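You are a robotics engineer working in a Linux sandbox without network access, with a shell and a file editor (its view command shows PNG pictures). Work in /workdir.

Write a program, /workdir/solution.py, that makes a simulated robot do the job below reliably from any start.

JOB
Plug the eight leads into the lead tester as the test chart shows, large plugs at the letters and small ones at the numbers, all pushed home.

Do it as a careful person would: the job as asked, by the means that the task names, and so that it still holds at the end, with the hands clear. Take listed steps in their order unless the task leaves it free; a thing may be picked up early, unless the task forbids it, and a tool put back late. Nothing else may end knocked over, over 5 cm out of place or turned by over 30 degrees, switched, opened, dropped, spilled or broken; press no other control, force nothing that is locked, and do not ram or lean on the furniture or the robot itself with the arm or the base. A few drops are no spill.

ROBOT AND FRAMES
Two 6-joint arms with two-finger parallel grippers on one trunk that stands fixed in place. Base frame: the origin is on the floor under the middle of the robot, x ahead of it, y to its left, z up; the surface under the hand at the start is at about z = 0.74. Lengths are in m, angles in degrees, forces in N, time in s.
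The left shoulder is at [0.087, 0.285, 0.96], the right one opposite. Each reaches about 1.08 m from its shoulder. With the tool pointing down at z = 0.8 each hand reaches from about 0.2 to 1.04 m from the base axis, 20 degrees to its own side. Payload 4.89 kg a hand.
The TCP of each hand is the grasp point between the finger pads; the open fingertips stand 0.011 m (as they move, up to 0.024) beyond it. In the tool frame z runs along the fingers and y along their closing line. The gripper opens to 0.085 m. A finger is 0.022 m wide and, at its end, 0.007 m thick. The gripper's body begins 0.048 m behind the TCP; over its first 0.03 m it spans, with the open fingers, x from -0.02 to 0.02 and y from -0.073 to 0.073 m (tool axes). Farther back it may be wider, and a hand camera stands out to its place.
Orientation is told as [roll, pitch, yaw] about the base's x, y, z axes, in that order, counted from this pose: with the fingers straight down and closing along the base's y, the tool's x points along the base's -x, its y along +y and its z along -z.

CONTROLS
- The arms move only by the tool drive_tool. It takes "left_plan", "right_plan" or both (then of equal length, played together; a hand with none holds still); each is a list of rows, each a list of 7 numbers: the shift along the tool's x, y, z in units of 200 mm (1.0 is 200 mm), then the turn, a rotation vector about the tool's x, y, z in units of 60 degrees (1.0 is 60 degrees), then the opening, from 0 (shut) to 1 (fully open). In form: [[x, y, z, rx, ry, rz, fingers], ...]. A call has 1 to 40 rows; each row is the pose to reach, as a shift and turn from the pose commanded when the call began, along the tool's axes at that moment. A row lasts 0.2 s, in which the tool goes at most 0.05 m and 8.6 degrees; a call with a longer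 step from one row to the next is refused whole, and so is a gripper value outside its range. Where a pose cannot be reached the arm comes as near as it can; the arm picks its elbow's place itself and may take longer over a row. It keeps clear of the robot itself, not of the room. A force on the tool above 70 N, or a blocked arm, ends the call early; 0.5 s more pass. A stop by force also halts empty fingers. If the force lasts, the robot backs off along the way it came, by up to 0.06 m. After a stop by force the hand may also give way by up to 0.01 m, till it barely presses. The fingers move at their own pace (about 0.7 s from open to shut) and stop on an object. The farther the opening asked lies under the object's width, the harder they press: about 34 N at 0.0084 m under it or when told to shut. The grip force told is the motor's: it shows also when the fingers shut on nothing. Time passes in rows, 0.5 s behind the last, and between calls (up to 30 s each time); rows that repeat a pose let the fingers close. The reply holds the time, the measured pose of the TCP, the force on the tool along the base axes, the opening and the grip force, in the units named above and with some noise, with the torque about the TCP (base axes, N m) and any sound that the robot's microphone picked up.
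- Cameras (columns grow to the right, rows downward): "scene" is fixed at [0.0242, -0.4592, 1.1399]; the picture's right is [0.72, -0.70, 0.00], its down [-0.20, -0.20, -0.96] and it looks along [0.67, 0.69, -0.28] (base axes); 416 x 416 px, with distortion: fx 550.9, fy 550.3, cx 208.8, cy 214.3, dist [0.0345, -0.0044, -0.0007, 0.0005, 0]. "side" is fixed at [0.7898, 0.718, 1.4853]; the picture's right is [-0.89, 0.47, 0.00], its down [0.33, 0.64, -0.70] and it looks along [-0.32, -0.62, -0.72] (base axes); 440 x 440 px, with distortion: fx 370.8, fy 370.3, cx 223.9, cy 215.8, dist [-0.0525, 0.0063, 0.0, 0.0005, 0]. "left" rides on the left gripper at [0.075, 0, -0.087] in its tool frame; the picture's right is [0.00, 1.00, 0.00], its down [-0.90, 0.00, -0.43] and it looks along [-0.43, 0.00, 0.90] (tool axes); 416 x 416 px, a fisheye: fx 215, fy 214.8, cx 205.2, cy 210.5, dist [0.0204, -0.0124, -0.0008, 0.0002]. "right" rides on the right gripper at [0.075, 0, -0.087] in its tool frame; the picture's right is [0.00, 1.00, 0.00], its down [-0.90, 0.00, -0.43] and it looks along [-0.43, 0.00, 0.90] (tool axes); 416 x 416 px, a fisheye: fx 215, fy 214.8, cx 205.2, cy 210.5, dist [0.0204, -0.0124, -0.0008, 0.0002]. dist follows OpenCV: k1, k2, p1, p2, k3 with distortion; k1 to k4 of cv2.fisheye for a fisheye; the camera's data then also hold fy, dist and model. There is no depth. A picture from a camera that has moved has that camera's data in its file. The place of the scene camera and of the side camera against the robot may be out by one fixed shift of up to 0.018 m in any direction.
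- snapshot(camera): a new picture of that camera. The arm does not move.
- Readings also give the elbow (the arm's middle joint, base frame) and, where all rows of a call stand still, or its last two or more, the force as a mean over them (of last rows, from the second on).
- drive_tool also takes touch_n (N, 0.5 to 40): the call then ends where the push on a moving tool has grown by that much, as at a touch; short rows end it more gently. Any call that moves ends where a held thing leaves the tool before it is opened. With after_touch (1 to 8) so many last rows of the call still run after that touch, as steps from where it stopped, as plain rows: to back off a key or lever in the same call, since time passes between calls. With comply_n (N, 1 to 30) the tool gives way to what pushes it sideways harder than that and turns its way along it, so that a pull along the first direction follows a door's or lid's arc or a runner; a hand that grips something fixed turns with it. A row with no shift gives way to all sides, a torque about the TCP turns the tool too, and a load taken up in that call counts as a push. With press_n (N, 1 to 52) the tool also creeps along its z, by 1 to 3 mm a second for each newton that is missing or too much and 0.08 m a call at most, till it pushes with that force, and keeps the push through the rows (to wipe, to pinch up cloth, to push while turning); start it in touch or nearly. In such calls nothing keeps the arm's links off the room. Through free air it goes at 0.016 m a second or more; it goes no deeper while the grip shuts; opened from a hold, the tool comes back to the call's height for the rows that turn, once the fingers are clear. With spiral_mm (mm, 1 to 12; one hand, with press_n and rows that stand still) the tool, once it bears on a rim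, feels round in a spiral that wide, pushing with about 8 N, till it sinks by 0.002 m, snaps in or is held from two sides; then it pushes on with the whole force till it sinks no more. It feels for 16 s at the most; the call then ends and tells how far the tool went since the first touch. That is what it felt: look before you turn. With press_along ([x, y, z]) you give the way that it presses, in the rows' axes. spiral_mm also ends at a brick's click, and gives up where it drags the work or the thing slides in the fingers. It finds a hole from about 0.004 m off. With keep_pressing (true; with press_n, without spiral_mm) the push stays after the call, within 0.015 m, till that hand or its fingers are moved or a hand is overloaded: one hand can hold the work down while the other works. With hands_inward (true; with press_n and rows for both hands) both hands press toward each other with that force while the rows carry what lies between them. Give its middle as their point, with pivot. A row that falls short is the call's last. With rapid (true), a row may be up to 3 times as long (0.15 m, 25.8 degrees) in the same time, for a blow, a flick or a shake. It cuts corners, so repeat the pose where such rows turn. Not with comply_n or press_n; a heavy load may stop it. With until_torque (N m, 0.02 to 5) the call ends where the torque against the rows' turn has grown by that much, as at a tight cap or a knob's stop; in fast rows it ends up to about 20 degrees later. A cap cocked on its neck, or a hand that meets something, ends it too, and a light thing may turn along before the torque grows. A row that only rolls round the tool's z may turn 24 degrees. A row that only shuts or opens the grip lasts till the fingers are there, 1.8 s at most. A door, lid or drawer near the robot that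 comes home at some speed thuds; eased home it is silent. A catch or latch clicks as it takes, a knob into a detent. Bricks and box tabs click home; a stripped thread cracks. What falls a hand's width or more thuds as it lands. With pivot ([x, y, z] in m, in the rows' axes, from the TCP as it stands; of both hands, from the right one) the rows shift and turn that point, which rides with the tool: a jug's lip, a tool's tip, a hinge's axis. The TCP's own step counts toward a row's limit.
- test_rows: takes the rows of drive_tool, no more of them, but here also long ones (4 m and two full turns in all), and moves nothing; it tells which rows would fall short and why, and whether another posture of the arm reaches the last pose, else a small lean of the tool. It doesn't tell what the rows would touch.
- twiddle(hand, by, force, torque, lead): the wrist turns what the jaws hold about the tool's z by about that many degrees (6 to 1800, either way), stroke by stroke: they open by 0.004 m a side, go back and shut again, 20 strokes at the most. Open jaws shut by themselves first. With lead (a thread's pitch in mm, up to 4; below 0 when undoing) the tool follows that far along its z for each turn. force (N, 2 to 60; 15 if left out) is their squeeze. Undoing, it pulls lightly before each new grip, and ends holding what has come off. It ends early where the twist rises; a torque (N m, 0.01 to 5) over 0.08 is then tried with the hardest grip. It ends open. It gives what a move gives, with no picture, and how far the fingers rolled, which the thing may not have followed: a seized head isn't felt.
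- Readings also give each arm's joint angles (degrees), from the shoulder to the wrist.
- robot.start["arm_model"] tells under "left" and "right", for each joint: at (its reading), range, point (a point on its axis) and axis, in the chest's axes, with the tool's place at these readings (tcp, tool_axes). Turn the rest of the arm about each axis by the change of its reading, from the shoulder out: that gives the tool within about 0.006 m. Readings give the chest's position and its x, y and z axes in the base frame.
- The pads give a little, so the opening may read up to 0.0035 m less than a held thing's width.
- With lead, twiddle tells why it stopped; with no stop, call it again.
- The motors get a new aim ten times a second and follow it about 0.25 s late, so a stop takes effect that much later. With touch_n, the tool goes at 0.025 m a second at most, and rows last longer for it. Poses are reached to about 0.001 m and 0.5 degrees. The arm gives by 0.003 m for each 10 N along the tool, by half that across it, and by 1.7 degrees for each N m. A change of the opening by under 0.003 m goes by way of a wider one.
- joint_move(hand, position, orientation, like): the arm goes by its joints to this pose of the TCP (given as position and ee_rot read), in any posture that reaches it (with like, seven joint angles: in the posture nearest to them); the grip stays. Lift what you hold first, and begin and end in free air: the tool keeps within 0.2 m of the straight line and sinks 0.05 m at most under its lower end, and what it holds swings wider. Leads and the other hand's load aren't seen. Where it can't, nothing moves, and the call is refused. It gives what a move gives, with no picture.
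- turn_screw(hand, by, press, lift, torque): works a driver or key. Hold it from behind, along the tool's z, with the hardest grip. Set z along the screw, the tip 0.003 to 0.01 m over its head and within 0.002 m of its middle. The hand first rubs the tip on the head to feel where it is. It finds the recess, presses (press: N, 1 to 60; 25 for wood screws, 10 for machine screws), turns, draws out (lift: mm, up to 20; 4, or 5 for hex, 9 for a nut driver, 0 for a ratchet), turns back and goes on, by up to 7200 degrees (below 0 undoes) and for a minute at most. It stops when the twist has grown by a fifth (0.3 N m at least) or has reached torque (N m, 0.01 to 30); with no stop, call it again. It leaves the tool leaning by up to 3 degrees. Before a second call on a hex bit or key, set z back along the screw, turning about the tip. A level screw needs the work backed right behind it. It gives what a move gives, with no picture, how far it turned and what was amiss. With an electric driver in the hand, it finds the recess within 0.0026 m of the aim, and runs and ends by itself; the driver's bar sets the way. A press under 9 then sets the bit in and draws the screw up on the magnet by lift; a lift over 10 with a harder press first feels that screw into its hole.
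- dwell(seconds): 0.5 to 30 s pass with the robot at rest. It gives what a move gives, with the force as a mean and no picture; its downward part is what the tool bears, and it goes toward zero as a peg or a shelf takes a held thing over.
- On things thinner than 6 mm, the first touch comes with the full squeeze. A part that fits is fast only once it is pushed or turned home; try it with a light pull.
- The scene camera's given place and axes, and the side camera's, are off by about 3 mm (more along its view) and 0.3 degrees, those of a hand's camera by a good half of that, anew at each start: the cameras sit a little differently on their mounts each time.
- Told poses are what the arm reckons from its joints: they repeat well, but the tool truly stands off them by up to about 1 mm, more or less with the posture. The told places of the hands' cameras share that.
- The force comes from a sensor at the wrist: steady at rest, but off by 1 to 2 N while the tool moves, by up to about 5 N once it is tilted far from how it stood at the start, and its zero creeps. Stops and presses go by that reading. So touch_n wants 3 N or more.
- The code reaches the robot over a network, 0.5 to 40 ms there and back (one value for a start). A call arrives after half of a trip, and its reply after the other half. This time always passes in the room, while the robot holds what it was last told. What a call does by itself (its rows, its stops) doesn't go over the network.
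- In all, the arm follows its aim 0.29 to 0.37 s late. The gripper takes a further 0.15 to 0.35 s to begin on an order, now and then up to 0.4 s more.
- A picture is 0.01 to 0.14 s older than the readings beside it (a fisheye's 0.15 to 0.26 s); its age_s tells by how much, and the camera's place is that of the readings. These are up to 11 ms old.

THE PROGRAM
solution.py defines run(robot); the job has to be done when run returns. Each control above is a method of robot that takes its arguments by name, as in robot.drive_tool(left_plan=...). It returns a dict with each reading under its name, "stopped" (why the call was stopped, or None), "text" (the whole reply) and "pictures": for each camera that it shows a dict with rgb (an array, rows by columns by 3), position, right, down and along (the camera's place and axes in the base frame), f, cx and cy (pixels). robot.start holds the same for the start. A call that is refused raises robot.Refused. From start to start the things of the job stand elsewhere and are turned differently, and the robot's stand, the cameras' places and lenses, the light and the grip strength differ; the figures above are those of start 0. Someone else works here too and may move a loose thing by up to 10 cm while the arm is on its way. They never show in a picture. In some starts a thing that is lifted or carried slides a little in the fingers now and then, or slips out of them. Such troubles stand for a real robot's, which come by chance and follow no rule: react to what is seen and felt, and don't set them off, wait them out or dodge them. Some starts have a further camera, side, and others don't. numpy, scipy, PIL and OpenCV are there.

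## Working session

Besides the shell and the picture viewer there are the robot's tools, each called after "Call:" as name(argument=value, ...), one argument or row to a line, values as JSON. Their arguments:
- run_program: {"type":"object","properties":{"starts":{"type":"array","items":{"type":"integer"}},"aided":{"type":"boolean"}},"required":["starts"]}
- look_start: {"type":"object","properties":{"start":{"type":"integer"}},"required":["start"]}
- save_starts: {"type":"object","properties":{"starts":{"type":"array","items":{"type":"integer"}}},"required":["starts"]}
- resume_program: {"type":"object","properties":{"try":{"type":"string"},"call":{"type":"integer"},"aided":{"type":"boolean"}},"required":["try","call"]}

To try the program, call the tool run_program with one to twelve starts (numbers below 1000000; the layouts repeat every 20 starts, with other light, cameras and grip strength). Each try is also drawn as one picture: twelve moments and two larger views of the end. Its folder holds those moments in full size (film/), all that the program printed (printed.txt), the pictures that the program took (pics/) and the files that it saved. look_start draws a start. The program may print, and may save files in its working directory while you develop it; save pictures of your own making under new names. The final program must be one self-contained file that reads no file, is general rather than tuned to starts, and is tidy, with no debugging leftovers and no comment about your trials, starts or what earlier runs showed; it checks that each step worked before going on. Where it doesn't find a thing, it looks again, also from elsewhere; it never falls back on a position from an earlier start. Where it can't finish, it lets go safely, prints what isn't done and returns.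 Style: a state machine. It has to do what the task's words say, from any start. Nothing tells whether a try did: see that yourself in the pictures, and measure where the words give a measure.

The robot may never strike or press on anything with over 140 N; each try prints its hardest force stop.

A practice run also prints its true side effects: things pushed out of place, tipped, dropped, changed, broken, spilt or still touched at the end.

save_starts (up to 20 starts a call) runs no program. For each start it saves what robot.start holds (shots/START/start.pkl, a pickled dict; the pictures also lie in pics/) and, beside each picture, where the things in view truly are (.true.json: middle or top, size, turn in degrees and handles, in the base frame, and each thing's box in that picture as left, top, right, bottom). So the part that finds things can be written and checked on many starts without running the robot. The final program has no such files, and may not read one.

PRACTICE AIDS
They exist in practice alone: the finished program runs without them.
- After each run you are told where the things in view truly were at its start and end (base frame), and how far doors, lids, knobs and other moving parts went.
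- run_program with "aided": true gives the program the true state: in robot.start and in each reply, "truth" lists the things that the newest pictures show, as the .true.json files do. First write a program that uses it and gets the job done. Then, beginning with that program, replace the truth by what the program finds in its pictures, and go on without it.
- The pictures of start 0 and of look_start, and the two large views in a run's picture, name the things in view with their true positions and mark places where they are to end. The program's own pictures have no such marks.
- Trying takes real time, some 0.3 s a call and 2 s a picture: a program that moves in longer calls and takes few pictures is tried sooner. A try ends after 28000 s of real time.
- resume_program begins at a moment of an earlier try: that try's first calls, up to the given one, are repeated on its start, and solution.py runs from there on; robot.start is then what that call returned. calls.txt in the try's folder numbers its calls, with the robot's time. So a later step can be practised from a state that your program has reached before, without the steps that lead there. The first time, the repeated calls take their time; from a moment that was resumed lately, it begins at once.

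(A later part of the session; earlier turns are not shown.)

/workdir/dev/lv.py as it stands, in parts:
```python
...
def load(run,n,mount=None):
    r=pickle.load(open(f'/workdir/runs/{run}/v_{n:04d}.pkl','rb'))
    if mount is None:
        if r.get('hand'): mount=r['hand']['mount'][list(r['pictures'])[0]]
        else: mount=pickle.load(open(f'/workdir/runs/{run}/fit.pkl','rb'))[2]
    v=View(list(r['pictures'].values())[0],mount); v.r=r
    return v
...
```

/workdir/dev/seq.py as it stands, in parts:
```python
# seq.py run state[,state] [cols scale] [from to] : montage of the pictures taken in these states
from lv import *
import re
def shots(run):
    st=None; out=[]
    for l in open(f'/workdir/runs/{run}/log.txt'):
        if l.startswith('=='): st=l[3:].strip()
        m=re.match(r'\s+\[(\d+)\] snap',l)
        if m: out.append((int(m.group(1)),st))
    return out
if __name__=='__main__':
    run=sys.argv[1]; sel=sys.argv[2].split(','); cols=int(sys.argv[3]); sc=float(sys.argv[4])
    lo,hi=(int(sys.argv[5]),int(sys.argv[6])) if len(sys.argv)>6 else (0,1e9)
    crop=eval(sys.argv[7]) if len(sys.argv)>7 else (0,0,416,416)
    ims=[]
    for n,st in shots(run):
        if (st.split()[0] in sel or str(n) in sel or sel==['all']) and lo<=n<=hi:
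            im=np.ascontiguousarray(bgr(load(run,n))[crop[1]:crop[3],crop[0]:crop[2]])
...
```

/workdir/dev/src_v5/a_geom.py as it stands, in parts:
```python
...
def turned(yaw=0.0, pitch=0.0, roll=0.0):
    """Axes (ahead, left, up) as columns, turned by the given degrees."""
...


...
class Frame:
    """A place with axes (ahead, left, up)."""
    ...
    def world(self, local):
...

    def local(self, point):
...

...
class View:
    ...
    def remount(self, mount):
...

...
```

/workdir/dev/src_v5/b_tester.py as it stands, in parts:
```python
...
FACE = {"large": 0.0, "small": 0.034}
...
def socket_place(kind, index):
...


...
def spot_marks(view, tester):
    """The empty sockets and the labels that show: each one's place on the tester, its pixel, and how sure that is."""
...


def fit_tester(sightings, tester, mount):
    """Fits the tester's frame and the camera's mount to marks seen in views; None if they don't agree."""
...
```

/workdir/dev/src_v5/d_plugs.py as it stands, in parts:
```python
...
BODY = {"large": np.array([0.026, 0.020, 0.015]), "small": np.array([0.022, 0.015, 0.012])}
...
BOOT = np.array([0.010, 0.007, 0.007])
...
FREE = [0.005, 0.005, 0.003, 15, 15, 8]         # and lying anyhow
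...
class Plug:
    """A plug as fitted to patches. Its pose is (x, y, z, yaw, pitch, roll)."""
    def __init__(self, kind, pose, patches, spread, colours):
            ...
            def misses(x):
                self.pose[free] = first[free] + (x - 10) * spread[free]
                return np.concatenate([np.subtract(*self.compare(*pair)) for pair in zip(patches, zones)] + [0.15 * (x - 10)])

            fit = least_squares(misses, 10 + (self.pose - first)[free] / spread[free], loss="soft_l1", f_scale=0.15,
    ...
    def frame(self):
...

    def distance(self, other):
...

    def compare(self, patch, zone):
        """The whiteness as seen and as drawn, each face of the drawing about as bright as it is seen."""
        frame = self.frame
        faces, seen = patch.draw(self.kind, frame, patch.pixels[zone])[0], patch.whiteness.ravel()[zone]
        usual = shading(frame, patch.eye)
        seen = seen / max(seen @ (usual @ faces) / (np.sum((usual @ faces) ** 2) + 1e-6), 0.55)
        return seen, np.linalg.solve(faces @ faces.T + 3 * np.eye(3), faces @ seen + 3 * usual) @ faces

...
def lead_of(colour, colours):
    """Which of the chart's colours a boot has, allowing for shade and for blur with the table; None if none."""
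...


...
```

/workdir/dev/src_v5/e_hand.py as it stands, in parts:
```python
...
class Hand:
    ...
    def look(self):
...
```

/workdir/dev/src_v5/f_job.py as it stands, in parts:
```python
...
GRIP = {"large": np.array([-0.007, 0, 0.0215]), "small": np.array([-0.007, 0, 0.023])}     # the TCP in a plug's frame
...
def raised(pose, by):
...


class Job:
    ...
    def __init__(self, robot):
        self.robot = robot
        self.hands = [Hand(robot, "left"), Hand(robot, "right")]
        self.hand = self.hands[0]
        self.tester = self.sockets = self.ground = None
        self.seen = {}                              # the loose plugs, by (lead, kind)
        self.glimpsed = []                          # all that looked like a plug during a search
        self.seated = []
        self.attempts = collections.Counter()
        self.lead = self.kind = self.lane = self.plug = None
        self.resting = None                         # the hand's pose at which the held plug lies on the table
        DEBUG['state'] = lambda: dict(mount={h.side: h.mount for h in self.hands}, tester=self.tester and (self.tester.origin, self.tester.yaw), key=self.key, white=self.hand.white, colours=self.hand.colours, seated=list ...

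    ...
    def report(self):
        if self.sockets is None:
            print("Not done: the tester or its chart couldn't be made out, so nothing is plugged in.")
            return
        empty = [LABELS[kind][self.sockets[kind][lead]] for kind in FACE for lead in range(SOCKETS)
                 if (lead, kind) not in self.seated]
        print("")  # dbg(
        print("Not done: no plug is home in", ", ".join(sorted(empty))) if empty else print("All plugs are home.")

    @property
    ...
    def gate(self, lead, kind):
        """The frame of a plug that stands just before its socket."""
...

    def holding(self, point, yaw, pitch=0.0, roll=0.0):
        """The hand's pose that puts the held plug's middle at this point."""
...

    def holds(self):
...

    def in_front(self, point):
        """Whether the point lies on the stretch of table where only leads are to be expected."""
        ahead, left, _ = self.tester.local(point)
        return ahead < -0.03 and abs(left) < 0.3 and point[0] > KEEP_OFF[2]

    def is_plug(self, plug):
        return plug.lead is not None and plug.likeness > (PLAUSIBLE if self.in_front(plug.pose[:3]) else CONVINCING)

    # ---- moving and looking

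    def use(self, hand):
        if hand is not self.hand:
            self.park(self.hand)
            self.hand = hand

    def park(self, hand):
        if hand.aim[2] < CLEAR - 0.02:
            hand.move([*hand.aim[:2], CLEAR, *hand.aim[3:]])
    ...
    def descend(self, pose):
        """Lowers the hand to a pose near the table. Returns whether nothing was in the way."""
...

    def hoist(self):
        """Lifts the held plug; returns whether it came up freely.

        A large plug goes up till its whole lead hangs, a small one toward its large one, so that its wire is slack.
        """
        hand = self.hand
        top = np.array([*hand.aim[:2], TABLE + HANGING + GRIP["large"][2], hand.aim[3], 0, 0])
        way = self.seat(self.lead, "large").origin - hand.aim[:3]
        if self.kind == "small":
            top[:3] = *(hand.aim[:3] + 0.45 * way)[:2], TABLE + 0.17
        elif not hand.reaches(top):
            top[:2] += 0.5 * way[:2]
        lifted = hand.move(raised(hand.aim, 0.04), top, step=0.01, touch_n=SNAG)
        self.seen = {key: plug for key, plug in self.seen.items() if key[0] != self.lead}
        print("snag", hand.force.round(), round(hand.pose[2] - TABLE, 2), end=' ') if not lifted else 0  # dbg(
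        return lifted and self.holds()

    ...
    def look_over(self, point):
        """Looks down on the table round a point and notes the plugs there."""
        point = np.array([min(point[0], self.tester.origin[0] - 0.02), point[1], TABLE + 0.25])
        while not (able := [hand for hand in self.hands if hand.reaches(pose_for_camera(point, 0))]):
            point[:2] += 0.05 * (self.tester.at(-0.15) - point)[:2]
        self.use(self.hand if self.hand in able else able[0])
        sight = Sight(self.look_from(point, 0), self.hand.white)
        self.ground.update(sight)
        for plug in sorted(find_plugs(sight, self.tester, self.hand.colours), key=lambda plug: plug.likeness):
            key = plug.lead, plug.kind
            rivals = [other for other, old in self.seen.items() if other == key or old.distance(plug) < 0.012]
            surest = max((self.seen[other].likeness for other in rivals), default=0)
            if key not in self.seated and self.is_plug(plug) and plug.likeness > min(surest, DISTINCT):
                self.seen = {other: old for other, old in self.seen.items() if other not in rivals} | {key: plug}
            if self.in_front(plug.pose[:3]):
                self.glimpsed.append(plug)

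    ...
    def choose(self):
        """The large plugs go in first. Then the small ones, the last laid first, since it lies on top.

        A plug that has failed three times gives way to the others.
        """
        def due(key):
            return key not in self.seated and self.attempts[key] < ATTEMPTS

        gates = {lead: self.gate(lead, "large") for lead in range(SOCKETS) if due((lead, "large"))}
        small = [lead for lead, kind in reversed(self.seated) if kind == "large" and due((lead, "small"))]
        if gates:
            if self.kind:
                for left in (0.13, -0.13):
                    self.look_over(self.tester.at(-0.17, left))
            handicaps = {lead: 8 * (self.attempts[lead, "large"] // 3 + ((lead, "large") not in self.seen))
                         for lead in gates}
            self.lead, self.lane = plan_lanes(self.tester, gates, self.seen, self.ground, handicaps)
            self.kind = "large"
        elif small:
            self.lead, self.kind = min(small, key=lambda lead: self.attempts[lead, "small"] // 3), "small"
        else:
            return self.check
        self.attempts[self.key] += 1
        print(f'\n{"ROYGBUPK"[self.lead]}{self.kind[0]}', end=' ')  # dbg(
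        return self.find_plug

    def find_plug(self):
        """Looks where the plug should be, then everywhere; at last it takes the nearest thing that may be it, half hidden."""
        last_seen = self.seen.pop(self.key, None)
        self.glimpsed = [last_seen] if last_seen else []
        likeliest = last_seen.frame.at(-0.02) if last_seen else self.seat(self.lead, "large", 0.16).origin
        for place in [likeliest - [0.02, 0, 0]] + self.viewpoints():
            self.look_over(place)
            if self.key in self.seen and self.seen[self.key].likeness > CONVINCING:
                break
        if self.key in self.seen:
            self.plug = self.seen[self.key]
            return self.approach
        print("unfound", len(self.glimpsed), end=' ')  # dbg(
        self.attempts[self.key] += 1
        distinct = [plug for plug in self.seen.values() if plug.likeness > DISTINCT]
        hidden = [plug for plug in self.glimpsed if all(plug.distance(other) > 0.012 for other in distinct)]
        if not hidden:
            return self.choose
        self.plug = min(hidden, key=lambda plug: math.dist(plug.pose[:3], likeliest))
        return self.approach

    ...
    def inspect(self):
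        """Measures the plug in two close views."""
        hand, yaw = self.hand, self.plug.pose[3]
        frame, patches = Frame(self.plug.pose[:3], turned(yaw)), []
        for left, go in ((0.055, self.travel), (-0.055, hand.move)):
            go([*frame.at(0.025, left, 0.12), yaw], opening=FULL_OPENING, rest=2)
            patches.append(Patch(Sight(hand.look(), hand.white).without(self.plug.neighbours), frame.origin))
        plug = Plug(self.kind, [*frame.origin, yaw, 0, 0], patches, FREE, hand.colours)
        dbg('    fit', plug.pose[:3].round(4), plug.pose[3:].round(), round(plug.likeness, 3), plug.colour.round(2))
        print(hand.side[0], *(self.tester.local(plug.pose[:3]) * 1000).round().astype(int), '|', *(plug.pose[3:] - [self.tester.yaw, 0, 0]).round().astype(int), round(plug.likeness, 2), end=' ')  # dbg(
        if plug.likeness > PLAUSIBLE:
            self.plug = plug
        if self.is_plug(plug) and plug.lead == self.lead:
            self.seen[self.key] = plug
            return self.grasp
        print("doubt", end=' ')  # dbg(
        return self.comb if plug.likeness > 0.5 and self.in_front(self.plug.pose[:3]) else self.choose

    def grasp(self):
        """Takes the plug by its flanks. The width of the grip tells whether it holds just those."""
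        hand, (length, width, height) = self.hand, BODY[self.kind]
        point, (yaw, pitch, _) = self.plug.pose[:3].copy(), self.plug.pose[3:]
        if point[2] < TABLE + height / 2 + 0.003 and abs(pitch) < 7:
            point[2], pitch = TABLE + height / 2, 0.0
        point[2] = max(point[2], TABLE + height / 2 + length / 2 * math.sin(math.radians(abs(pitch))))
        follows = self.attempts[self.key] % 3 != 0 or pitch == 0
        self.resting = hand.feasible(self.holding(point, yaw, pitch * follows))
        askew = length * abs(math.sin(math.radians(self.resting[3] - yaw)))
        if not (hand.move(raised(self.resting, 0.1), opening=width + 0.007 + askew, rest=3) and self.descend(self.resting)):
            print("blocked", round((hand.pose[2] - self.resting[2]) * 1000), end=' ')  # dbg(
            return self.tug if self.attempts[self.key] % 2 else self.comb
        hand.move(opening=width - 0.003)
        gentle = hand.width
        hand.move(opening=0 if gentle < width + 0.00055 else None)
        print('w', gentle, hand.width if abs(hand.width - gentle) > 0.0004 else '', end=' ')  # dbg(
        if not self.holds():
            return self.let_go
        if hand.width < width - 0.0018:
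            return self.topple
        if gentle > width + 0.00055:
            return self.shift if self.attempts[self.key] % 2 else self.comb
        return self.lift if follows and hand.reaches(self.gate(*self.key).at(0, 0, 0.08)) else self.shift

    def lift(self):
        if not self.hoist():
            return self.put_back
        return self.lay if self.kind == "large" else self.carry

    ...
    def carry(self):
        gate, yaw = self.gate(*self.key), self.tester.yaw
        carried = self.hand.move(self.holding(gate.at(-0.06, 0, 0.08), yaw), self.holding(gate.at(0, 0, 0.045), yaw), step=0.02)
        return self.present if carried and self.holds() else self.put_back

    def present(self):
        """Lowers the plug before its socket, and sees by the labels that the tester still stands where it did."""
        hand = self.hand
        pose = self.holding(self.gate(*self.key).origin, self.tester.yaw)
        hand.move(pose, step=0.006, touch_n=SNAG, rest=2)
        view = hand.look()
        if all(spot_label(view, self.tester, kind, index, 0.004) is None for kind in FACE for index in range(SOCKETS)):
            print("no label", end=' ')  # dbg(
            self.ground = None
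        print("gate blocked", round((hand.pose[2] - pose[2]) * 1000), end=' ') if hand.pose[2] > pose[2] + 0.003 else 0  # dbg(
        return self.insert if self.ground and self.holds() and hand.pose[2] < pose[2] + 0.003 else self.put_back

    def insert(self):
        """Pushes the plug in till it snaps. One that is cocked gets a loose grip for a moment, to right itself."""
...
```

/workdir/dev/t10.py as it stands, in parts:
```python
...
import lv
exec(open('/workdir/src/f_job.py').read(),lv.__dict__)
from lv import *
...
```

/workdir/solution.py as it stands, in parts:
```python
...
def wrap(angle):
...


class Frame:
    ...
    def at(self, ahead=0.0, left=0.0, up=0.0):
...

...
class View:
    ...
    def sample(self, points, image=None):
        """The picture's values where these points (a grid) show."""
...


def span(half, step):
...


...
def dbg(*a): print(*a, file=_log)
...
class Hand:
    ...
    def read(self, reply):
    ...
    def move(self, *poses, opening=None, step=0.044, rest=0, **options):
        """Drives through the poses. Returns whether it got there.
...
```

```bash
cd /workdir && python - <<'EOF'
import re
def sub(path, old, new, count=1):
    s=open(path).read()
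    assert s.count(old)>=1, (path, old)
    open(path,'w').write(s.replace(old,new,count))
J='src/f_job.py'; P='src/d_plugs.py'
sub(P,'''    def compare(self, patch, zone):''','''    def lies_like(self, other):
        return self.kind == other.kind and self.distance(other) < 0.006 and abs(wrap(self.pose - other.pose)[3]) < 15

    def compare(self, patch, zone):''')
sub(P,'''                return np.concatenate([np.subtract(*self.compare(*pair)) for pair in zip(patches, zones)] + [0.15 * (x - 10)])
''','''                differences = [np.subtract(*self.compare(*pair)) for pair in zip(patches, zones)]
                return np.concatenate(differences + [0.15 * (x - 10)])
''')
sub(J,'''        self.seated = []
''','''        self.readings = []                          # each sighting of a boot's colour, the newest first
        self.seated = []
''')
sub(J,'''    # ---- moving and looking
''','''    def identify(self, plug):
        """Gives a plug the lead most often read where it lies, since another wire may have come to cover its boot."""
        if plug.lead is not None:
            self.readings.insert(0, copy.copy(plug))
            leads = [old.lead for old in self.readings if old.lies_like(plug)]
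            plug.lead = max(leads, key=leads.count)

    def holds_other_lead(self, view):
        """Whether the boot between the fingers has another lead's colour."""
        hand, back = self.hand, (BODY[self.kind][0] + BOOT[0]) / 2 + 0.001
        boot = hand.frame.at(span(0.003, 0.001)[:, None] - back, span(0.0015, 0.0005)[None], 0.003)
        colour = np.median(view.sample(boot - hand.frame.axes @ GRIP[self.kind]), (0, 1)) / hand.white
        dbg('    held', colour.round(2), lead_of(colour, hand.colours))
        print("held", lead_of(colour, hand.colours), end=' ') if lead_of(colour, hand.colours) != self.lead else 0  # dbg(
        return lead_of(colour, hand.colours) not in (self.lead, None)

    # ---- moving and looking
''')
sub(J,'''        self.seen = {key: plug for key, plug in self.seen.items() if key[0] != self.lead}
''','''        self.seen = {key: plug for key, plug in self.seen.items() if key[0] != self.lead}
        self.readings = [old for old in self.readings if old.lead != self.lead and old.distance(self.plug) > 0.012]
''')
sub(J,'''            key = plug.lead, plug.kind
            rivals''','''            self.identify(plug)
            key = plug.lead, plug.kind
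            rivals''')
sub(J,'''        plug = Plug(self.kind, [*frame.origin, yaw, 0, 0], patches, FREE, hand.colours)
''','''        plug = Plug(self.kind, [*frame.origin, yaw, 0, 0], patches, FREE, hand.colours)
        self.identify(plug)
''')
sub(J,'''        """Lowers the plug before its socket, and sees by the labels that the tester still stands where it did."""''',
 '''        """Lowers the plug before its socket. A look tells that it is the right one and that the tester hasn't moved."""''')
sub(J,'''        return self.insert if self.ground and self.holds() and hand.pose[2] < pose[2] + 0.003 else self.put_back
''','''        ready = self.ground and self.holds() and hand.pose[2] < pose[2] + 0.003 and not self.holds_other_lead(view)
        return self.insert if ready else self.put_back
''')
sub(J,'''        print("Not done: no plug is home in", ", ".join(sorted(empty))) if empty else print("All plugs are home.")
''','''        print("Not done: no plug is home in " + ", ".join(sorted(empty)) if empty else "All plugs are home.")
''')
sub(J,'''        """Looks where the plug should be, then everywhere; at last it takes the nearest thing that may be it, half hidden."""''',
'''        """Looks where the plug should be, then everywhere; at last takes the nearest half hidden thing for it."""''')
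sub(J,'''        if not (hand.move(raised(self.resting, 0.1), opening=width + 0.007 + askew, rest=3) and self.descend(self.resting)):
''','''        over = hand.move(raised(self.resting, 0.1), opening=width + 0.007 + askew, rest=3)
        if not (over and self.descend(self.resting)):
''')
sub(J,'''        carried = self.hand.move(self.holding(gate.at(-0.06, 0, 0.08), yaw), self.holding(gate.at(0, 0, 0.045), yaw), step=0.02)
        return self.present if carried and self.holds() else self.put_back
''','''        way = self.holding(gate.at(-0.06, 0, 0.08), yaw), self.holding(gate.at(0, 0, 0.045), yaw)
        return self.present if self.hand.move(*way, step=0.02) and self.holds() else self.put_back
''')
EOF
./build.sh final && awk 'length>120 {print FILENAME": "FNR": "length}' solution.py; python -m pyflakes solution.py 2>&1 | head; grep -n "print" solution.py
```

```text
1275 solution.py
python3.13: No module named pyflakes
803:                print("A call was refused:", refusal)
809:            print("Not done: the tester or its chart couldn't be made out, so nothing is plugged in.")
813:        print("Not done: no plug is home in " + ", ".join(sorted(empty)) if empty else "All plugs are home.")
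```

```bash
cd /workdir && python - <<'EOF'
def sub(path, old, new, count=1):
    s=open(path).read()
    assert s.count(old)>=1, (path, old)
    open(path,'w').write(s.replace(old,new,count))
J='src/f_job.py'
sub(J,'''        if not self.hoist():
            return self.put_back
        return self.lay''','''        if not self.hoist() or self.holds_other_lead(self.hand.look()):
            return self.put_back
        return self.lay''')
EOF
python dev/resume.py 024_start92 220
```

```text
1340 solution.py
[(3, 'large'), (5, 'large'), (7, 'large'), (2, 'large'), (0, 'large'), (1, 'large'), (4, 'large'), (6, 'large')] left
```

Call:
resume_program(
  try="024_start92",
  call=220,
  aided=true,
)

```text
start 92: the program ran to its end; ended at 1093 s after 312 calls; force stops 0; side effects: none; picture: runs/025_start92/film.png
truly, at the start (base frame, m): red test lead middle [0.342, 0.305, 0.743]; red lead large plug middle [0.439, 0.336, 0.747], turned -78.0 degrees; red lead small plug middle [0.397, 0.297, 0.746], turned -78.0 degrees; orange test lead middle [0.41, -0.126, 0.743]; orange lead large plug middle [0.507, -0.094, 0.747], turned -77.0 degrees; orange lead small plug middle [0.465, -0.134, 0.746], turned -78.0 degrees; yellow test lead middle [0.278, 0.151, 0.743]; yellow lead large plug middle [0.38, 0.146, 0.747], turned -100.0 degrees; yellow lead small plug middle [0.327, 0.124, 0.746], turned -100.0 degrees; green test lead middle [0.289, 0.011, 0.743]; green lead large plug middle [0.389, -0.011, 0.747], turned -108.0 degrees; green lead small plug middle [0.333, -0.024, 0.746], turned -108.0 degrees; blue test lead middle [0.284, 0.398, 0.743]; blue lead large plug middle [0.387, 0.394, 0.747], turned -99.0 degrees; blue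 lead small plug middle [0.334, 0.371, 0.746], turned -99.0 degrees; purple test lead middle [0.314, 0.092, 0.743]
truly, at the end (base frame, m): red test lead middle [0.426, 0.204, 0.783]; red lead large plug middle [0.482, 0.16, 0.761], turned -73.0 degrees; red lead small plug middle [0.492, 0.243, 0.807], turned -71.0 degrees; orange test lead middle [0.463, 0.064, 0.793]; orange lead large plug middle [0.518, 0.052, 0.761], turned -73.0 degrees; orange lead small plug middle [0.528, 0.134, 0.807], turned -71.0 degrees; yellow test lead middle [0.427, 0.16, 0.792]; yellow lead large plug middle [0.459, 0.232, 0.761], turned -71.0 degrees; yellow lead small plug middle [0.516, 0.17, 0.807], turned -70.0 degrees; green test lead middle [0.545, 0.034, 0.82]; green lead large plug middle [0.522, -0.034, 0.797], turned -27.0 degrees; green lead small plug middle [0.549, 0.062, 0.808], turned -71.0 degrees; blue test lead middle [0.426, 0.163, 0.788]; blue lead large plug middle [0.47, 0.196, 0.761], turned -73.0 degrees; blue lead small plug middle [0.504, 0.206, 0.807], turned -69.0 degrees; purple test lead middle [0.478, 0.008, 0.77]

Ps l -147 -104 7 | -71 1 -1 0.99 w 0.012 0.0015 lost 0.0015 
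Ps r -147 -107 7 | -70 1 -4 0.98 doubt comb 0.03 
Ps r -167 -194 7 | -81 -1 -4 0.98 blocked 7 tug 0.024 0.0088 shift  lost 0.0088 
Bs l -153 176 6 | -202 2 6 0.96 doubt comb -0.025 
Bs r -236 106 6 | -135 -1 1 0.99 blocked 4 comb 0.03 
Bs l -262 77 7 | -143 -1 0 0.99 w 0.0148  [ 2.1 0.8 0.5 snap ] 
Os l -159 -169 8 | -80 -1 -4 0.97 w 0.0148  [ 1.8 1.0 0.5 snap ] 
Rs l -182 31 6 | -99 1 -2 0.99 w 0.0153  [ 2.9 0.7 -0.7 snap ] 
Ys l -191 123 7 | -112 -1 -2 0.99 w 0.0153  [ 2.6 0.9 0.7 snap ] 
Ks l -138 168 7 | -194 -1 1 0.98 w 0.0153  [ 1.0 1.2 1.1 snap ] 
Us l -133 -146 7 | -72 -1 -4 0.97 w 0.0148  [ 1.8 0.4 0.4 snap ] 
Gs l -230 -120 6 | -141 -1 1 0.99 w 0.0153  [ 2.8 0.3 0.2 snap ] 
Ps l -86 -101 16 | -53 -11 -12 0.91 doubt comb 0.03 lost 0.0132 
Ps l -105 -90 6 | -68 -2 2 0.95 w 0.0148  snag [ 1. -1. -3.] 0.12 
Ps r -107 -88 6 | -67 -3 -5 0.92 w 0.0153  [ -4.1 2.4 0.0 snap ] 
All plugs are home.
```

```bash
cd /workdir && grep -n "pop" runs/025_start92/log.txt | cut -c1-200; tail -95 runs/025_start92/log.txt | grep -v "try \[\|spot " | cut -c1-175 ; cd dev; python seq.py 025_start92 inspect,lift,present,check 4 1.3 255 600 "(60,60,356,356)"
```

```text
605:  [282] t=1035.6 (8s) l n=3  p=[0.4544, -0.0043, 0.8817] r=[0.0, 0.1, -48.5] F=[0.8, 0.2, -1.2] w=0.0148 pop 
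  [250] t=983.9 (2s) l n=7  p=[0.5247, 0.0125, 0.8659] r=[0.1, 0.1, -30.9] F=[0.16, -0.34, 0.23] w=0.0848  
  [251] snap left
  [252] t=985.7 (2s) l n=5  p=[0.468, -0.0819, 0.8659] r=[0.1, 0.1, -30.9] F=[-0.7, -0.51, 0.45] w=0.0848  
  [253] snap left
    fit [ 0.4695 -0.0164  0.7559] [-33. -11. -12.] 0.913 [0.54 0.51 0.46]
== comb (6, 'small')
  [254] t=986.8 (1s) l n=1  p=[0.4682, -0.0818, 0.866] r=[0.1, 0.1, -30.9] F=[-0.43, 0.32, 0.4] w=0.0848  
  [255] t=988.8 (5s) l n=7  p=[0.5071, -0.0408, 0.8017] r=[0.1, 0.0, -33.2] F=[-0.27, -0.4, 0.65] w=0.0244  
  [256] t=989.7 (3s) l n=1  p=[0.5082, -0.0409, 0.8021] r=[0.1, 0.0, -33.2] F=[-0.8, -0.4, 0.5] w=0.0244  
  [257] t=991.4 (6s) l n=8 {'touch_n': 4} p=[0.5085, -0.0407, 0.7861] r=[0.2, 0.0, -33.2] F=[0.1, -0.7, 2.1] w=0.0244  stopped in row 6 (left hand): the force on the tool chan
  [258] t=992.2 (3s) l n=1  p=[0.5081, -0.0406, 0.8012] r=[0.1, 0.0, -33.2] F=[-0.5, 0.2, 0.0] w=0.0244  
  [259] t=994.3 (7s) l n=7  p=[0.4339, 0.0056, 0.8017] r=[0.1, 0.0, -33.2] F=[0.86, -0.41, 0.33] w=0.0244  
  [260] t=995.1 (3s) l n=1  p=[0.4348, 0.0072, 0.8019] r=[0.1, -0.1, -33.2] F=[0.4, -0.9, 0.2] w=0.0244  
  [261] t=997.6 (11s) l n=8 {'touch_n': 4} p=[0.4357, 0.0075, 0.7706] r=[0.2, 0.0, -33.2] F=[1.6, 0.2, 1.6] w=0.0248  stopped in row 8 (left hand): the force on the tool chang
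  [262] t=998.4 (4s) l n=1  p=[0.4346, 0.0077, 0.8011] r=[0.1, -0.1, -33.2] F=[0.0, -0.8, -0.3] w=0.0244  
  [263] t=1000.3 (5s) l n=6  p=[0.4932, -0.0329, 0.8003] r=[-0.4, -0.1, -33.2] F=[-0.13, 0.03, 0.44] w=0.0244  
  [264] t=1001.1 (1s) l n=1  p=[0.4947, -0.0331, 0.8023] r=[-0.4, -0.1, -33.2] F=[-0.2, 0.3, -0.1] w=0.0244  
  [265] t=1003.4 (7s) l n=8 {'touch_n': 4} p=[0.4947, -0.0329, 0.767] r=[-0.4, -0.1, -33.2] F=[-0.1, 0.2, 0.7] w=0.0244  
  [266] t=1010.8 (37s) l n=34 {'touch_n': 4} p=[0.4693, -0.017, 0.767] r=[-0.4, -0.1, -33.2] F=[-0.4, -0.3, 0.4] w=0.0244  
  [267] t=1012.1 (7s) l n=1  p=[0.4693, -0.017, 0.7671] r=[-0.4, -0.1, -33.2] F=[-0.46, -0.36, 0.31] w=0.0132  
== let_go (6, 'small')
  [268] t=1013.3 (5s) l n=1  p=[0.4693, -0.017, 0.7671] r=[-0.4, -0.1, -33.2] F=[-0.41, -0.32, 0.28] w=0.0211  
  [269] t=1015.2 (4s) l n=6  p=[0.4694, -0.0162, 0.9006] r=[-0.4, -0.2, -33.2] F=[-0.2, -0.2, 0.5] w=0.0211  
== choose (6, 'small')
== find_plug (6, 'small')
  [270] t=1017.2 (2s) l n=7  p=[0.5137, -0.011, 0.9031] r=[-0.4, 0.0, -0.1] F=[-0.04, -0.11, 0.23] w=0.0853  
  [271] snap left
== approach (6, 'small')
== inspect (6, 'small')
  [272] t=1019.9 (2s) l n=9  p=[0.5039, 0.0068, 0.8665] r=[-0.5, -0.1, -45.9] F=[0.04, -0.27, 0.2] w=0.0853  
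  [273] snap left
  [274] t=1021.7 (2s) l n=5  p=[0.4259, -0.0689, 0.8665] r=[-0.5, -0.1, -45.9] F=[-0.77, -0.2, 0.21] w=0.0853  
  [275] snap left
    fit [ 0.4482 -0.0122  0.7462] [-48.  -2.   2.] 0.951 [0.7  0.5  0.54]
== grasp (6, 'small')
  [276] t=1023.5 (2s) l n=5  p=[0.4429, -0.0065, 0.8685] r=[-0.4, -0.1, -48.5] F=[-0.24, 0.43, 0.3] w=0.022  
  [277] t=1024.8 (2s) l n=3  p=[0.444, -0.0081, 0.8038] r=[-0.4, -0.1, -48.5] F=[0.0, 0.1, 0.3] w=0.022  
  [278] t=1027.0 (8s) l n=8 {'touch_n': 4} p=[0.4438, -0.0078, 0.7695] r=[-0.4, -0.1, -48.5] F=[-0.8, 0.3, 0.8] w=0.022  
  [279] t=1028.3 (5s) l n=1  p=[0.4438, -0.0078, 0.7696] r=[-0.3, -0.1, -48.5] F=[-0.57, 0.24, 1.4] w=0.0148  
  [280] t=1029.5 (5s) l n=1  p=[0.4439, -0.0078, 0.7696] r=[-0.3, -0.2, -48.5] F=[-0.49, 0.52, 2.96] w=0.0148  
== lift (6, 'small')
  [281] t=1034.4 (23s) l n=16 {'touch_n': 6} p=[0.4659, -0.003, 0.8587] r=[-0.3, -0.1, -48.5] F=[1.2, -1.0, -2.8] w=0.0148  stopped in row 12 (left hand): the force on the too
== put_back (6, 'small')
  [282] t=1035.6 (8s) l n=3  p=[0.4544, -0.0043, 0.8817] r=[0.0, 0.1, -48.5] F=[0.8, 0.2, -1.2] w=0.0148 pop 
  [283] t=1037.1 (8s) l n=4  p=[0.4427, -0.0072, 0.8057] r=[0.1, 0.1, -48.5] F=[-0.2, 0.0, 0.3] w=0.0148  
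  [284] t=1039.3 (10s) l n=8 {'touch_n': 4} p=[0.4426, -0.0069, 0.7703] r=[0.0, 0.2, -48.5] F=[0.2, -0.2, 0.2] w=0.0148  
== let_go (6, 'small')
  [285] t=1041.2 (7s) l n=1  p=[0.4425, -0.007, 0.7703] r=[0.1, 0.2, -48.5] F=[-0.33, 0.25, 0.44] w=0.0232  
  [286] t=1043.0 (6s) l n=6  p=[0.4418, -0.007, 0.9015] r=[0.1, 0.1, -48.5] F=[-0.3, 0.0, -0.3] w=0.0232  
== choose (6, 'small')
== find_plug (6, 'small')
  [287] t=1045.3 (2s) l n=8  p=[0.4402, -0.0397, 0.904] r=[-0.1, 0.2, 0.1] F=[-0.1, 0.13, 0.44] w=0.0853  
  [288] snap left
== approach (6, 'small')
  [289] t=1049.6 (4s) l n=17  p=[0.4995, 0.6199, 1.2003] r=[-0.1, -0.1, 0.0] F=[-0.4, 0.0, 0.6] w=0.0853  
== inspect (6, 'small')
  [290] t=1054.1 (4s) r n=19  p=[0.5037, 0.0073, 0.8678] r=[-0.2, -0.1, -47.4] F=[-0.1, 1.02, 0.45] w=0.0848  
  [291] snap right
  [292] t=1055.8 (2s) r n=5  p=[0.4221, -0.0682, 0.8659] r=[0.1, -0.1, -47.4] F=[-0.47, 0.15, 0.73] w=0.0848  
  [293] snap right
    fit [ 0.4459 -0.0113  0.7455] [-48.  -3.  -5.] 0.921 [0.87 0.51 0.66]
== grasp (6, 'small')
  [294] t=1057.7 (2s) r n=5  p=[0.4412, -0.0059, 0.8688] r=[0.1, 0.0, -47.4] F=[0.03, 0.77, 0.88] w=0.0224  
  [295] t=1058.9 (3s) r n=3  p=[0.4415, -0.0064, 0.8045] r=[0.0, 0.1, -47.4] F=[0.0, 1.1, 1.2] w=0.0224  
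  [296] t=1061.2 (8s) r n=8 {'touch_n': 4} p=[0.4418, -0.0058, 0.769] r=[0.1, 0.0, -47.4] F=[0.0, 0.8, 1.6] w=0.0224  
  [297] t=1062.6 (6s) r n=1  p=[0.4418, -0.0058, 0.7692] r=[0.1, 0.1, -47.5] F=[-0.3, 0.62, 1.48] w=0.0153  
  [298] t=1063.7 (4s) r n=1  p=[0.4418, -0.0058, 0.7693] r=[0.1, 0.1, -47.5] F=[-0.28, 0.62, 1.24] w=0.0153  
== lift (6, 'small')
  [299] t=1070.3 (32s) r n=17 {'touch_n': 6} p=[0.4842, 0.0035, 0.9099] r=[0.1, 0.0, -47.5] F=[0.5, 0.3, -1.2] w=0.0148  
  [300] snap right
    held [0.48 0.24 0.32] 6
== carry (6, 'small')
  [301] t=1073.6 (17s) r n=13  p=[0.5495, 0.0189, 0.8757] r=[0.2, -0.1, 19.6] F=[-0.2, 0.2, 1.0] w=0.0153  
== present (6, 'small')
  [302] t=1076.5 (14s) r n=10 {'touch_n': 6} p=[0.55, 0.019, 0.831] r=[0.2, -0.1, 19.6] F=[0.09, 0.72, 1.19] w=0.0153  
  [303] snap right
    held [0.97 0.53 0.78] 6
== insert (6, 'small')
  [304] t=1077.3 (4s) r n=1  p=[0.5521, 0.0195, 0.8299] r=[0.2, 0.2, 19.6] F=[-6.4, -1.4, 2.5] w=0.0153  
  [305] t=1082.4 (21s) r n=2 {'press_n': 15, 'spiral_mm': 6, 'press_along': [-1, 0, 0]} p=[0.5594, 0.0246, 0.8304] r=[0.3, 2.3, 20.1] F=[-8.15, -1.68, 1.6] w=0.0148 snap stopp
== let_go (6, 'small')
  [306] t=1083.7 (5s) r n=1  p=[0.5594, 0.0246, 0.8304] r=[0.3, 2.3, 20.1] F=[-0.57, 0.71, 0.58] w=0.0232  
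  [307] t=1085.1 (4s) r n=4  p=[0.5615, 0.0253, 0.8998] r=[0.2, -0.1, 20.1] F=[0.1, 0.7, 0.5] w=0.0232  
== choose (6, 'small')
== check (6, 'small')
  [308] t=1087.2 (2s) r n=7  p=[0.441, 0.1162, 0.8928] r=[0.1, -25.0, 4.5] F=[-0.72, -0.01, 2.67] w=0.0848  
  [309] snap right
  [310] t=1089.1 (2s) r n=6  p=[0.4638, 0.0538, 0.8924] r=[-0.1, -25.2, 34.5] F=[-0.35, -0.75, 1.63] w=0.0848  
  [311] snap right
== finish (6, 'small')
  [312] t=1093.2 (4s) r n=17  p=[0.5006, -0.6202, 1.2006] r=[0.1, -0.1, 0.1] F=[-0.4, 1.0, 0.9] w=0.0853  
8
```

View /workdir/v/a.png

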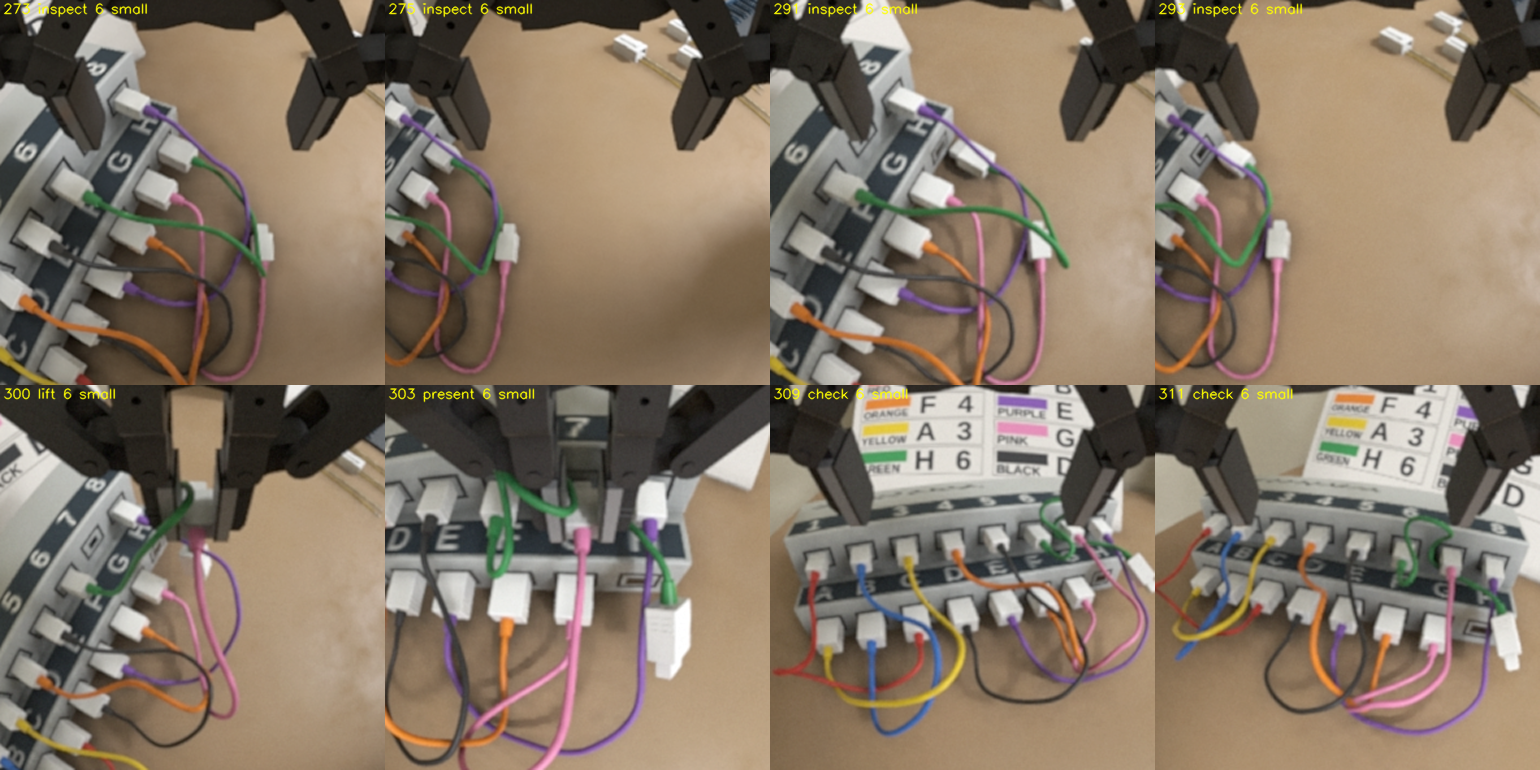

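```bash
cd /workdir/dev && cat > t24.py <<'EOF'
from seq import *
import os
SOCK=dict(large=[2,5,0,7,1,4,6,3],small=[0,3,2,5,1,7,6,4])
def boot_lead(view,frame,kind,white,colours):
    back=(BODY[kind][0]+BOOT[0])/2+0.001
    col=np.median(view.sample(frame.at(span(0.002,0.001)[:,None]-back,span(0.0015,0.0005)[None],0.002)),(0,1))/white
    return lead_of(col,colours),col
ims=[]
for run in sorted(os.listdir('/workdir/runs')):
    if int(run[:3])<18 or not os.path.exists(f'/workdir/runs/{run}/log.txt'): continue
    ns=[n for n,st in shots(run) if st.startswith('check')][-2:]
    if len(ns)<2: continue
    vs=[load(run,n) for n in ns]; h=vs[0].r['hand']; side=list(vs[0].r['pictures'])[0]
    t=Frame(h['tester'][0],turned(h['tester'][1]))
    S=[(v,spot_marks(v,t)) for v in vs]
    fit=fit_tester(S,t,h['mount'][side])
    if fit is None: print(run,'nofit',[len(m) for _,m in S]); continue
    t2,m=fit
    for v in vs: v.remount(m)
    out=[]
    for kind in FACE:
        for lead in range(8):
            fr=Frame(t2.world(socket_place(kind,SOCK[kind][lead])-[BODY[kind][0]/2,0,0]),t2.axes)
            r=[boot_lead(v,fr,kind,h['white'],h['colours']) for v in vs]
            k=sum(a==lead for a,_ in r)
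            if k==0: out.append(('ROYGBUPK'[lead]+kind[0],[(a,c.round(2).tolist()) for a,c in r]))
            elif k==1: out.append('ROYGBUPK'[lead]+kind[0])
    print(run,[len(m) for _,m in S],((t.local(t2.origin))*1000).round(1)[:2],round(t2.yaw-t.yaw,1),((m-h['mount'][side])*1000).round(1),*out)
EOF
python t24.py
```

```text
018_start40 [8, 9] [-0.6 -0.7] 0.5 [-0.4  0.1 -0.9 -1.6 -0.   4.2] Ol Pl Gs
018_start44 [10, 10] [0.2 0.2] 0.2 [-0.4  1.3  0.5 -3.2 -4.7  1.4] Rl Ol ('Bl', [(None, [0.36000001430511475, 0.30000001192092896, 0.1599999964237213]), (None, [0.5, 0.44999998807907104, 0.25])]) Pl
018_start46 [10, 9] [ 0.9 -0.7] 0.0 [ 0.5  1.7  0.7 -4.1  3.  -1.4] Rl Ol
018_start47 [13, 13] [ 0.6 -0.6] 0.6 [-1.6  0.9  0.3 -2.1 -5.6  6.1] Rl ('Kl', [(None, [0.4699999988079071, 0.38999998569488525, 0.3100000023841858]), (None, [0.4399999976158142, 0.36000001430511475, 0.2800000011920929])]) Ks
018_start51 [11, 9] [ 0.3 -0.3] 0.1 [-0.1  1.1  0.  -3.3 -0.7  0.9] Rl Ol Yl
018_start56 [10, 11] [ 0.6 -0.8] 0.2 [ 0.2  1.2  0.4 -2.5  1.4  1.6] Rl Bl
019_start47 [11, 11] [-0.3 -0.9] 0.0 [-0.3  0.4 -0.3 -2.6  0.3 -1.2] Rl
019_start62 [10, 11] [0.  0.1] -0.0 [-0.  -0.6 -0.2  2.3 -0.9 -1.7] Ol Gl
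019_start69 [11, 8] [-0.5 -0.6] 0.5 [-0.6  0.2 -0.7 -2.2 -1.9  5.3] ('Rl', [(1, [0.5099999904632568, 0.3400000035762787, 0.11999999731779099]), (1, [0.5, 0.28999999165534973, 0.14000000059604645])]) Yl Pl
019_start70 [10, 11] [ 0.1 -0.5] 0.2 [-0.2  1.4 -0.1 -4.5 -0.6  1.2] Ol Yl
019_start72 [12, 9] [ 2.5 -0.2] -0.2 [ 0.9  0.9  0.9 -0.7  1.2 -1.7] Ol Yl ('Ys', [(7, [0.4399999976158142, 0.44999998807907104, 0.46000000834465027]), (7, [0.38999998569488525, 0.4000000059604645, 0.4099999964237213])])
019_start73 [10, 10] [ 0.3 -0.6] 0.2 [-0.8  0.9  0.2 -1.7 -1.9  1. ] Ol
022_start72 [11, 11] [ 0.1 -1.5] -0.1 [-0.6  0.6  0.2 -2.5  3.  -2.4] Ol Kl
022_start74 [12, 12] [0.8 0.1] -0.4 [ 0.4  1.4  0.2 -3.8  0.3 -4.8] Rl ('Ol', [(7, [0.28999999165534973, 0.23999999463558197, 0.18000000715255737]), (None, [0.49000000953674316, 0.4000000059604645, 0.3199999928474426])]) ('Os', [(7, [0.3700000047683716, 0.3799999952316284, 0.3799999952316284]), (7, [0.38999998569488525, 0.4000000059604645, 0.4000000059604645])])
022_start75 [9, 9] [-0.7  0.3] 0.4 [ 0.3  1.1  1.  -1.6  0.4  3.2] Rl Ol Yl Kl Os
022_start77 [12, 11] [ 0.1 -2.4] 0.1 [-0.6 -0.4  0.   2.3 -1.1  1.4] Pl Kl ('Us', [(None, [0.6299999952316284, 0.5199999809265137, 0.4099999964237213]), (None, [0.5699999928474426, 0.5899999737739563, 0.6000000238418579])])
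023_start74 [10, 11] [1.1 0.1] -0.2 [ 0.6  1.7  0.8 -3.5  0.5 -4.3]
024_start78 [10, 8] [0.2 0.4] -0.0 [ 0.4  0.1  0.1 -0.6 -1.3 -1. ] Yl
024_start79 [10, 9] [-0.2 -1.3] 0.2 [-1.1  0.3 -0.3 -1.1 -0.   1.5] Pl
024_start92 [10, 12] [-0.5 -0.3] 0.3 [-0.   0.5 -0.3 -2.4 -0.1  2.8] Pl Kl ('Us', [(7, [0.47999998927116394, 0.4099999964237213, 0.3400000035762787]), (None, [0.5600000023841858, 0.5799999833106995, 0.6000000238418579])]) ('Ps', [(None, [0.800000011920929, 0.75, 0.8799999952316284]), (None, [0.7699999809265137, 0.7400000095367432, 0.8500000238418579])])
024_start94 [10, 10] [-0.1 -0.8] 0.2 [-0.4  0.9 -0.5 -3.5  0.3  1.5] Rl Bl
024_start95 [10, 10] [0.7 0.2] 0.3 [ 0.7  1.2  0.1 -2.5 -0.7  2.3] Ol
024_start97 [10, 9] [ 0.3 -0.5] 0.1 [-0.8  0.5  0.1 -0.5 -1.9  0.4] Ol Yl
025_start92 [8, 9] [-3.7  3.6] -1.2 [ 0.   1.3 -0.5 -4.7 -0.1 -0.5] ('Gl', [(None, [0.67, 0.55, 0.43]), (None, [0.61, 0.5, 0.45])]) ('Us', [(None, [0.72, 0.64, 0.75]), (None, [0.67, 0.61, 0.78])])
```

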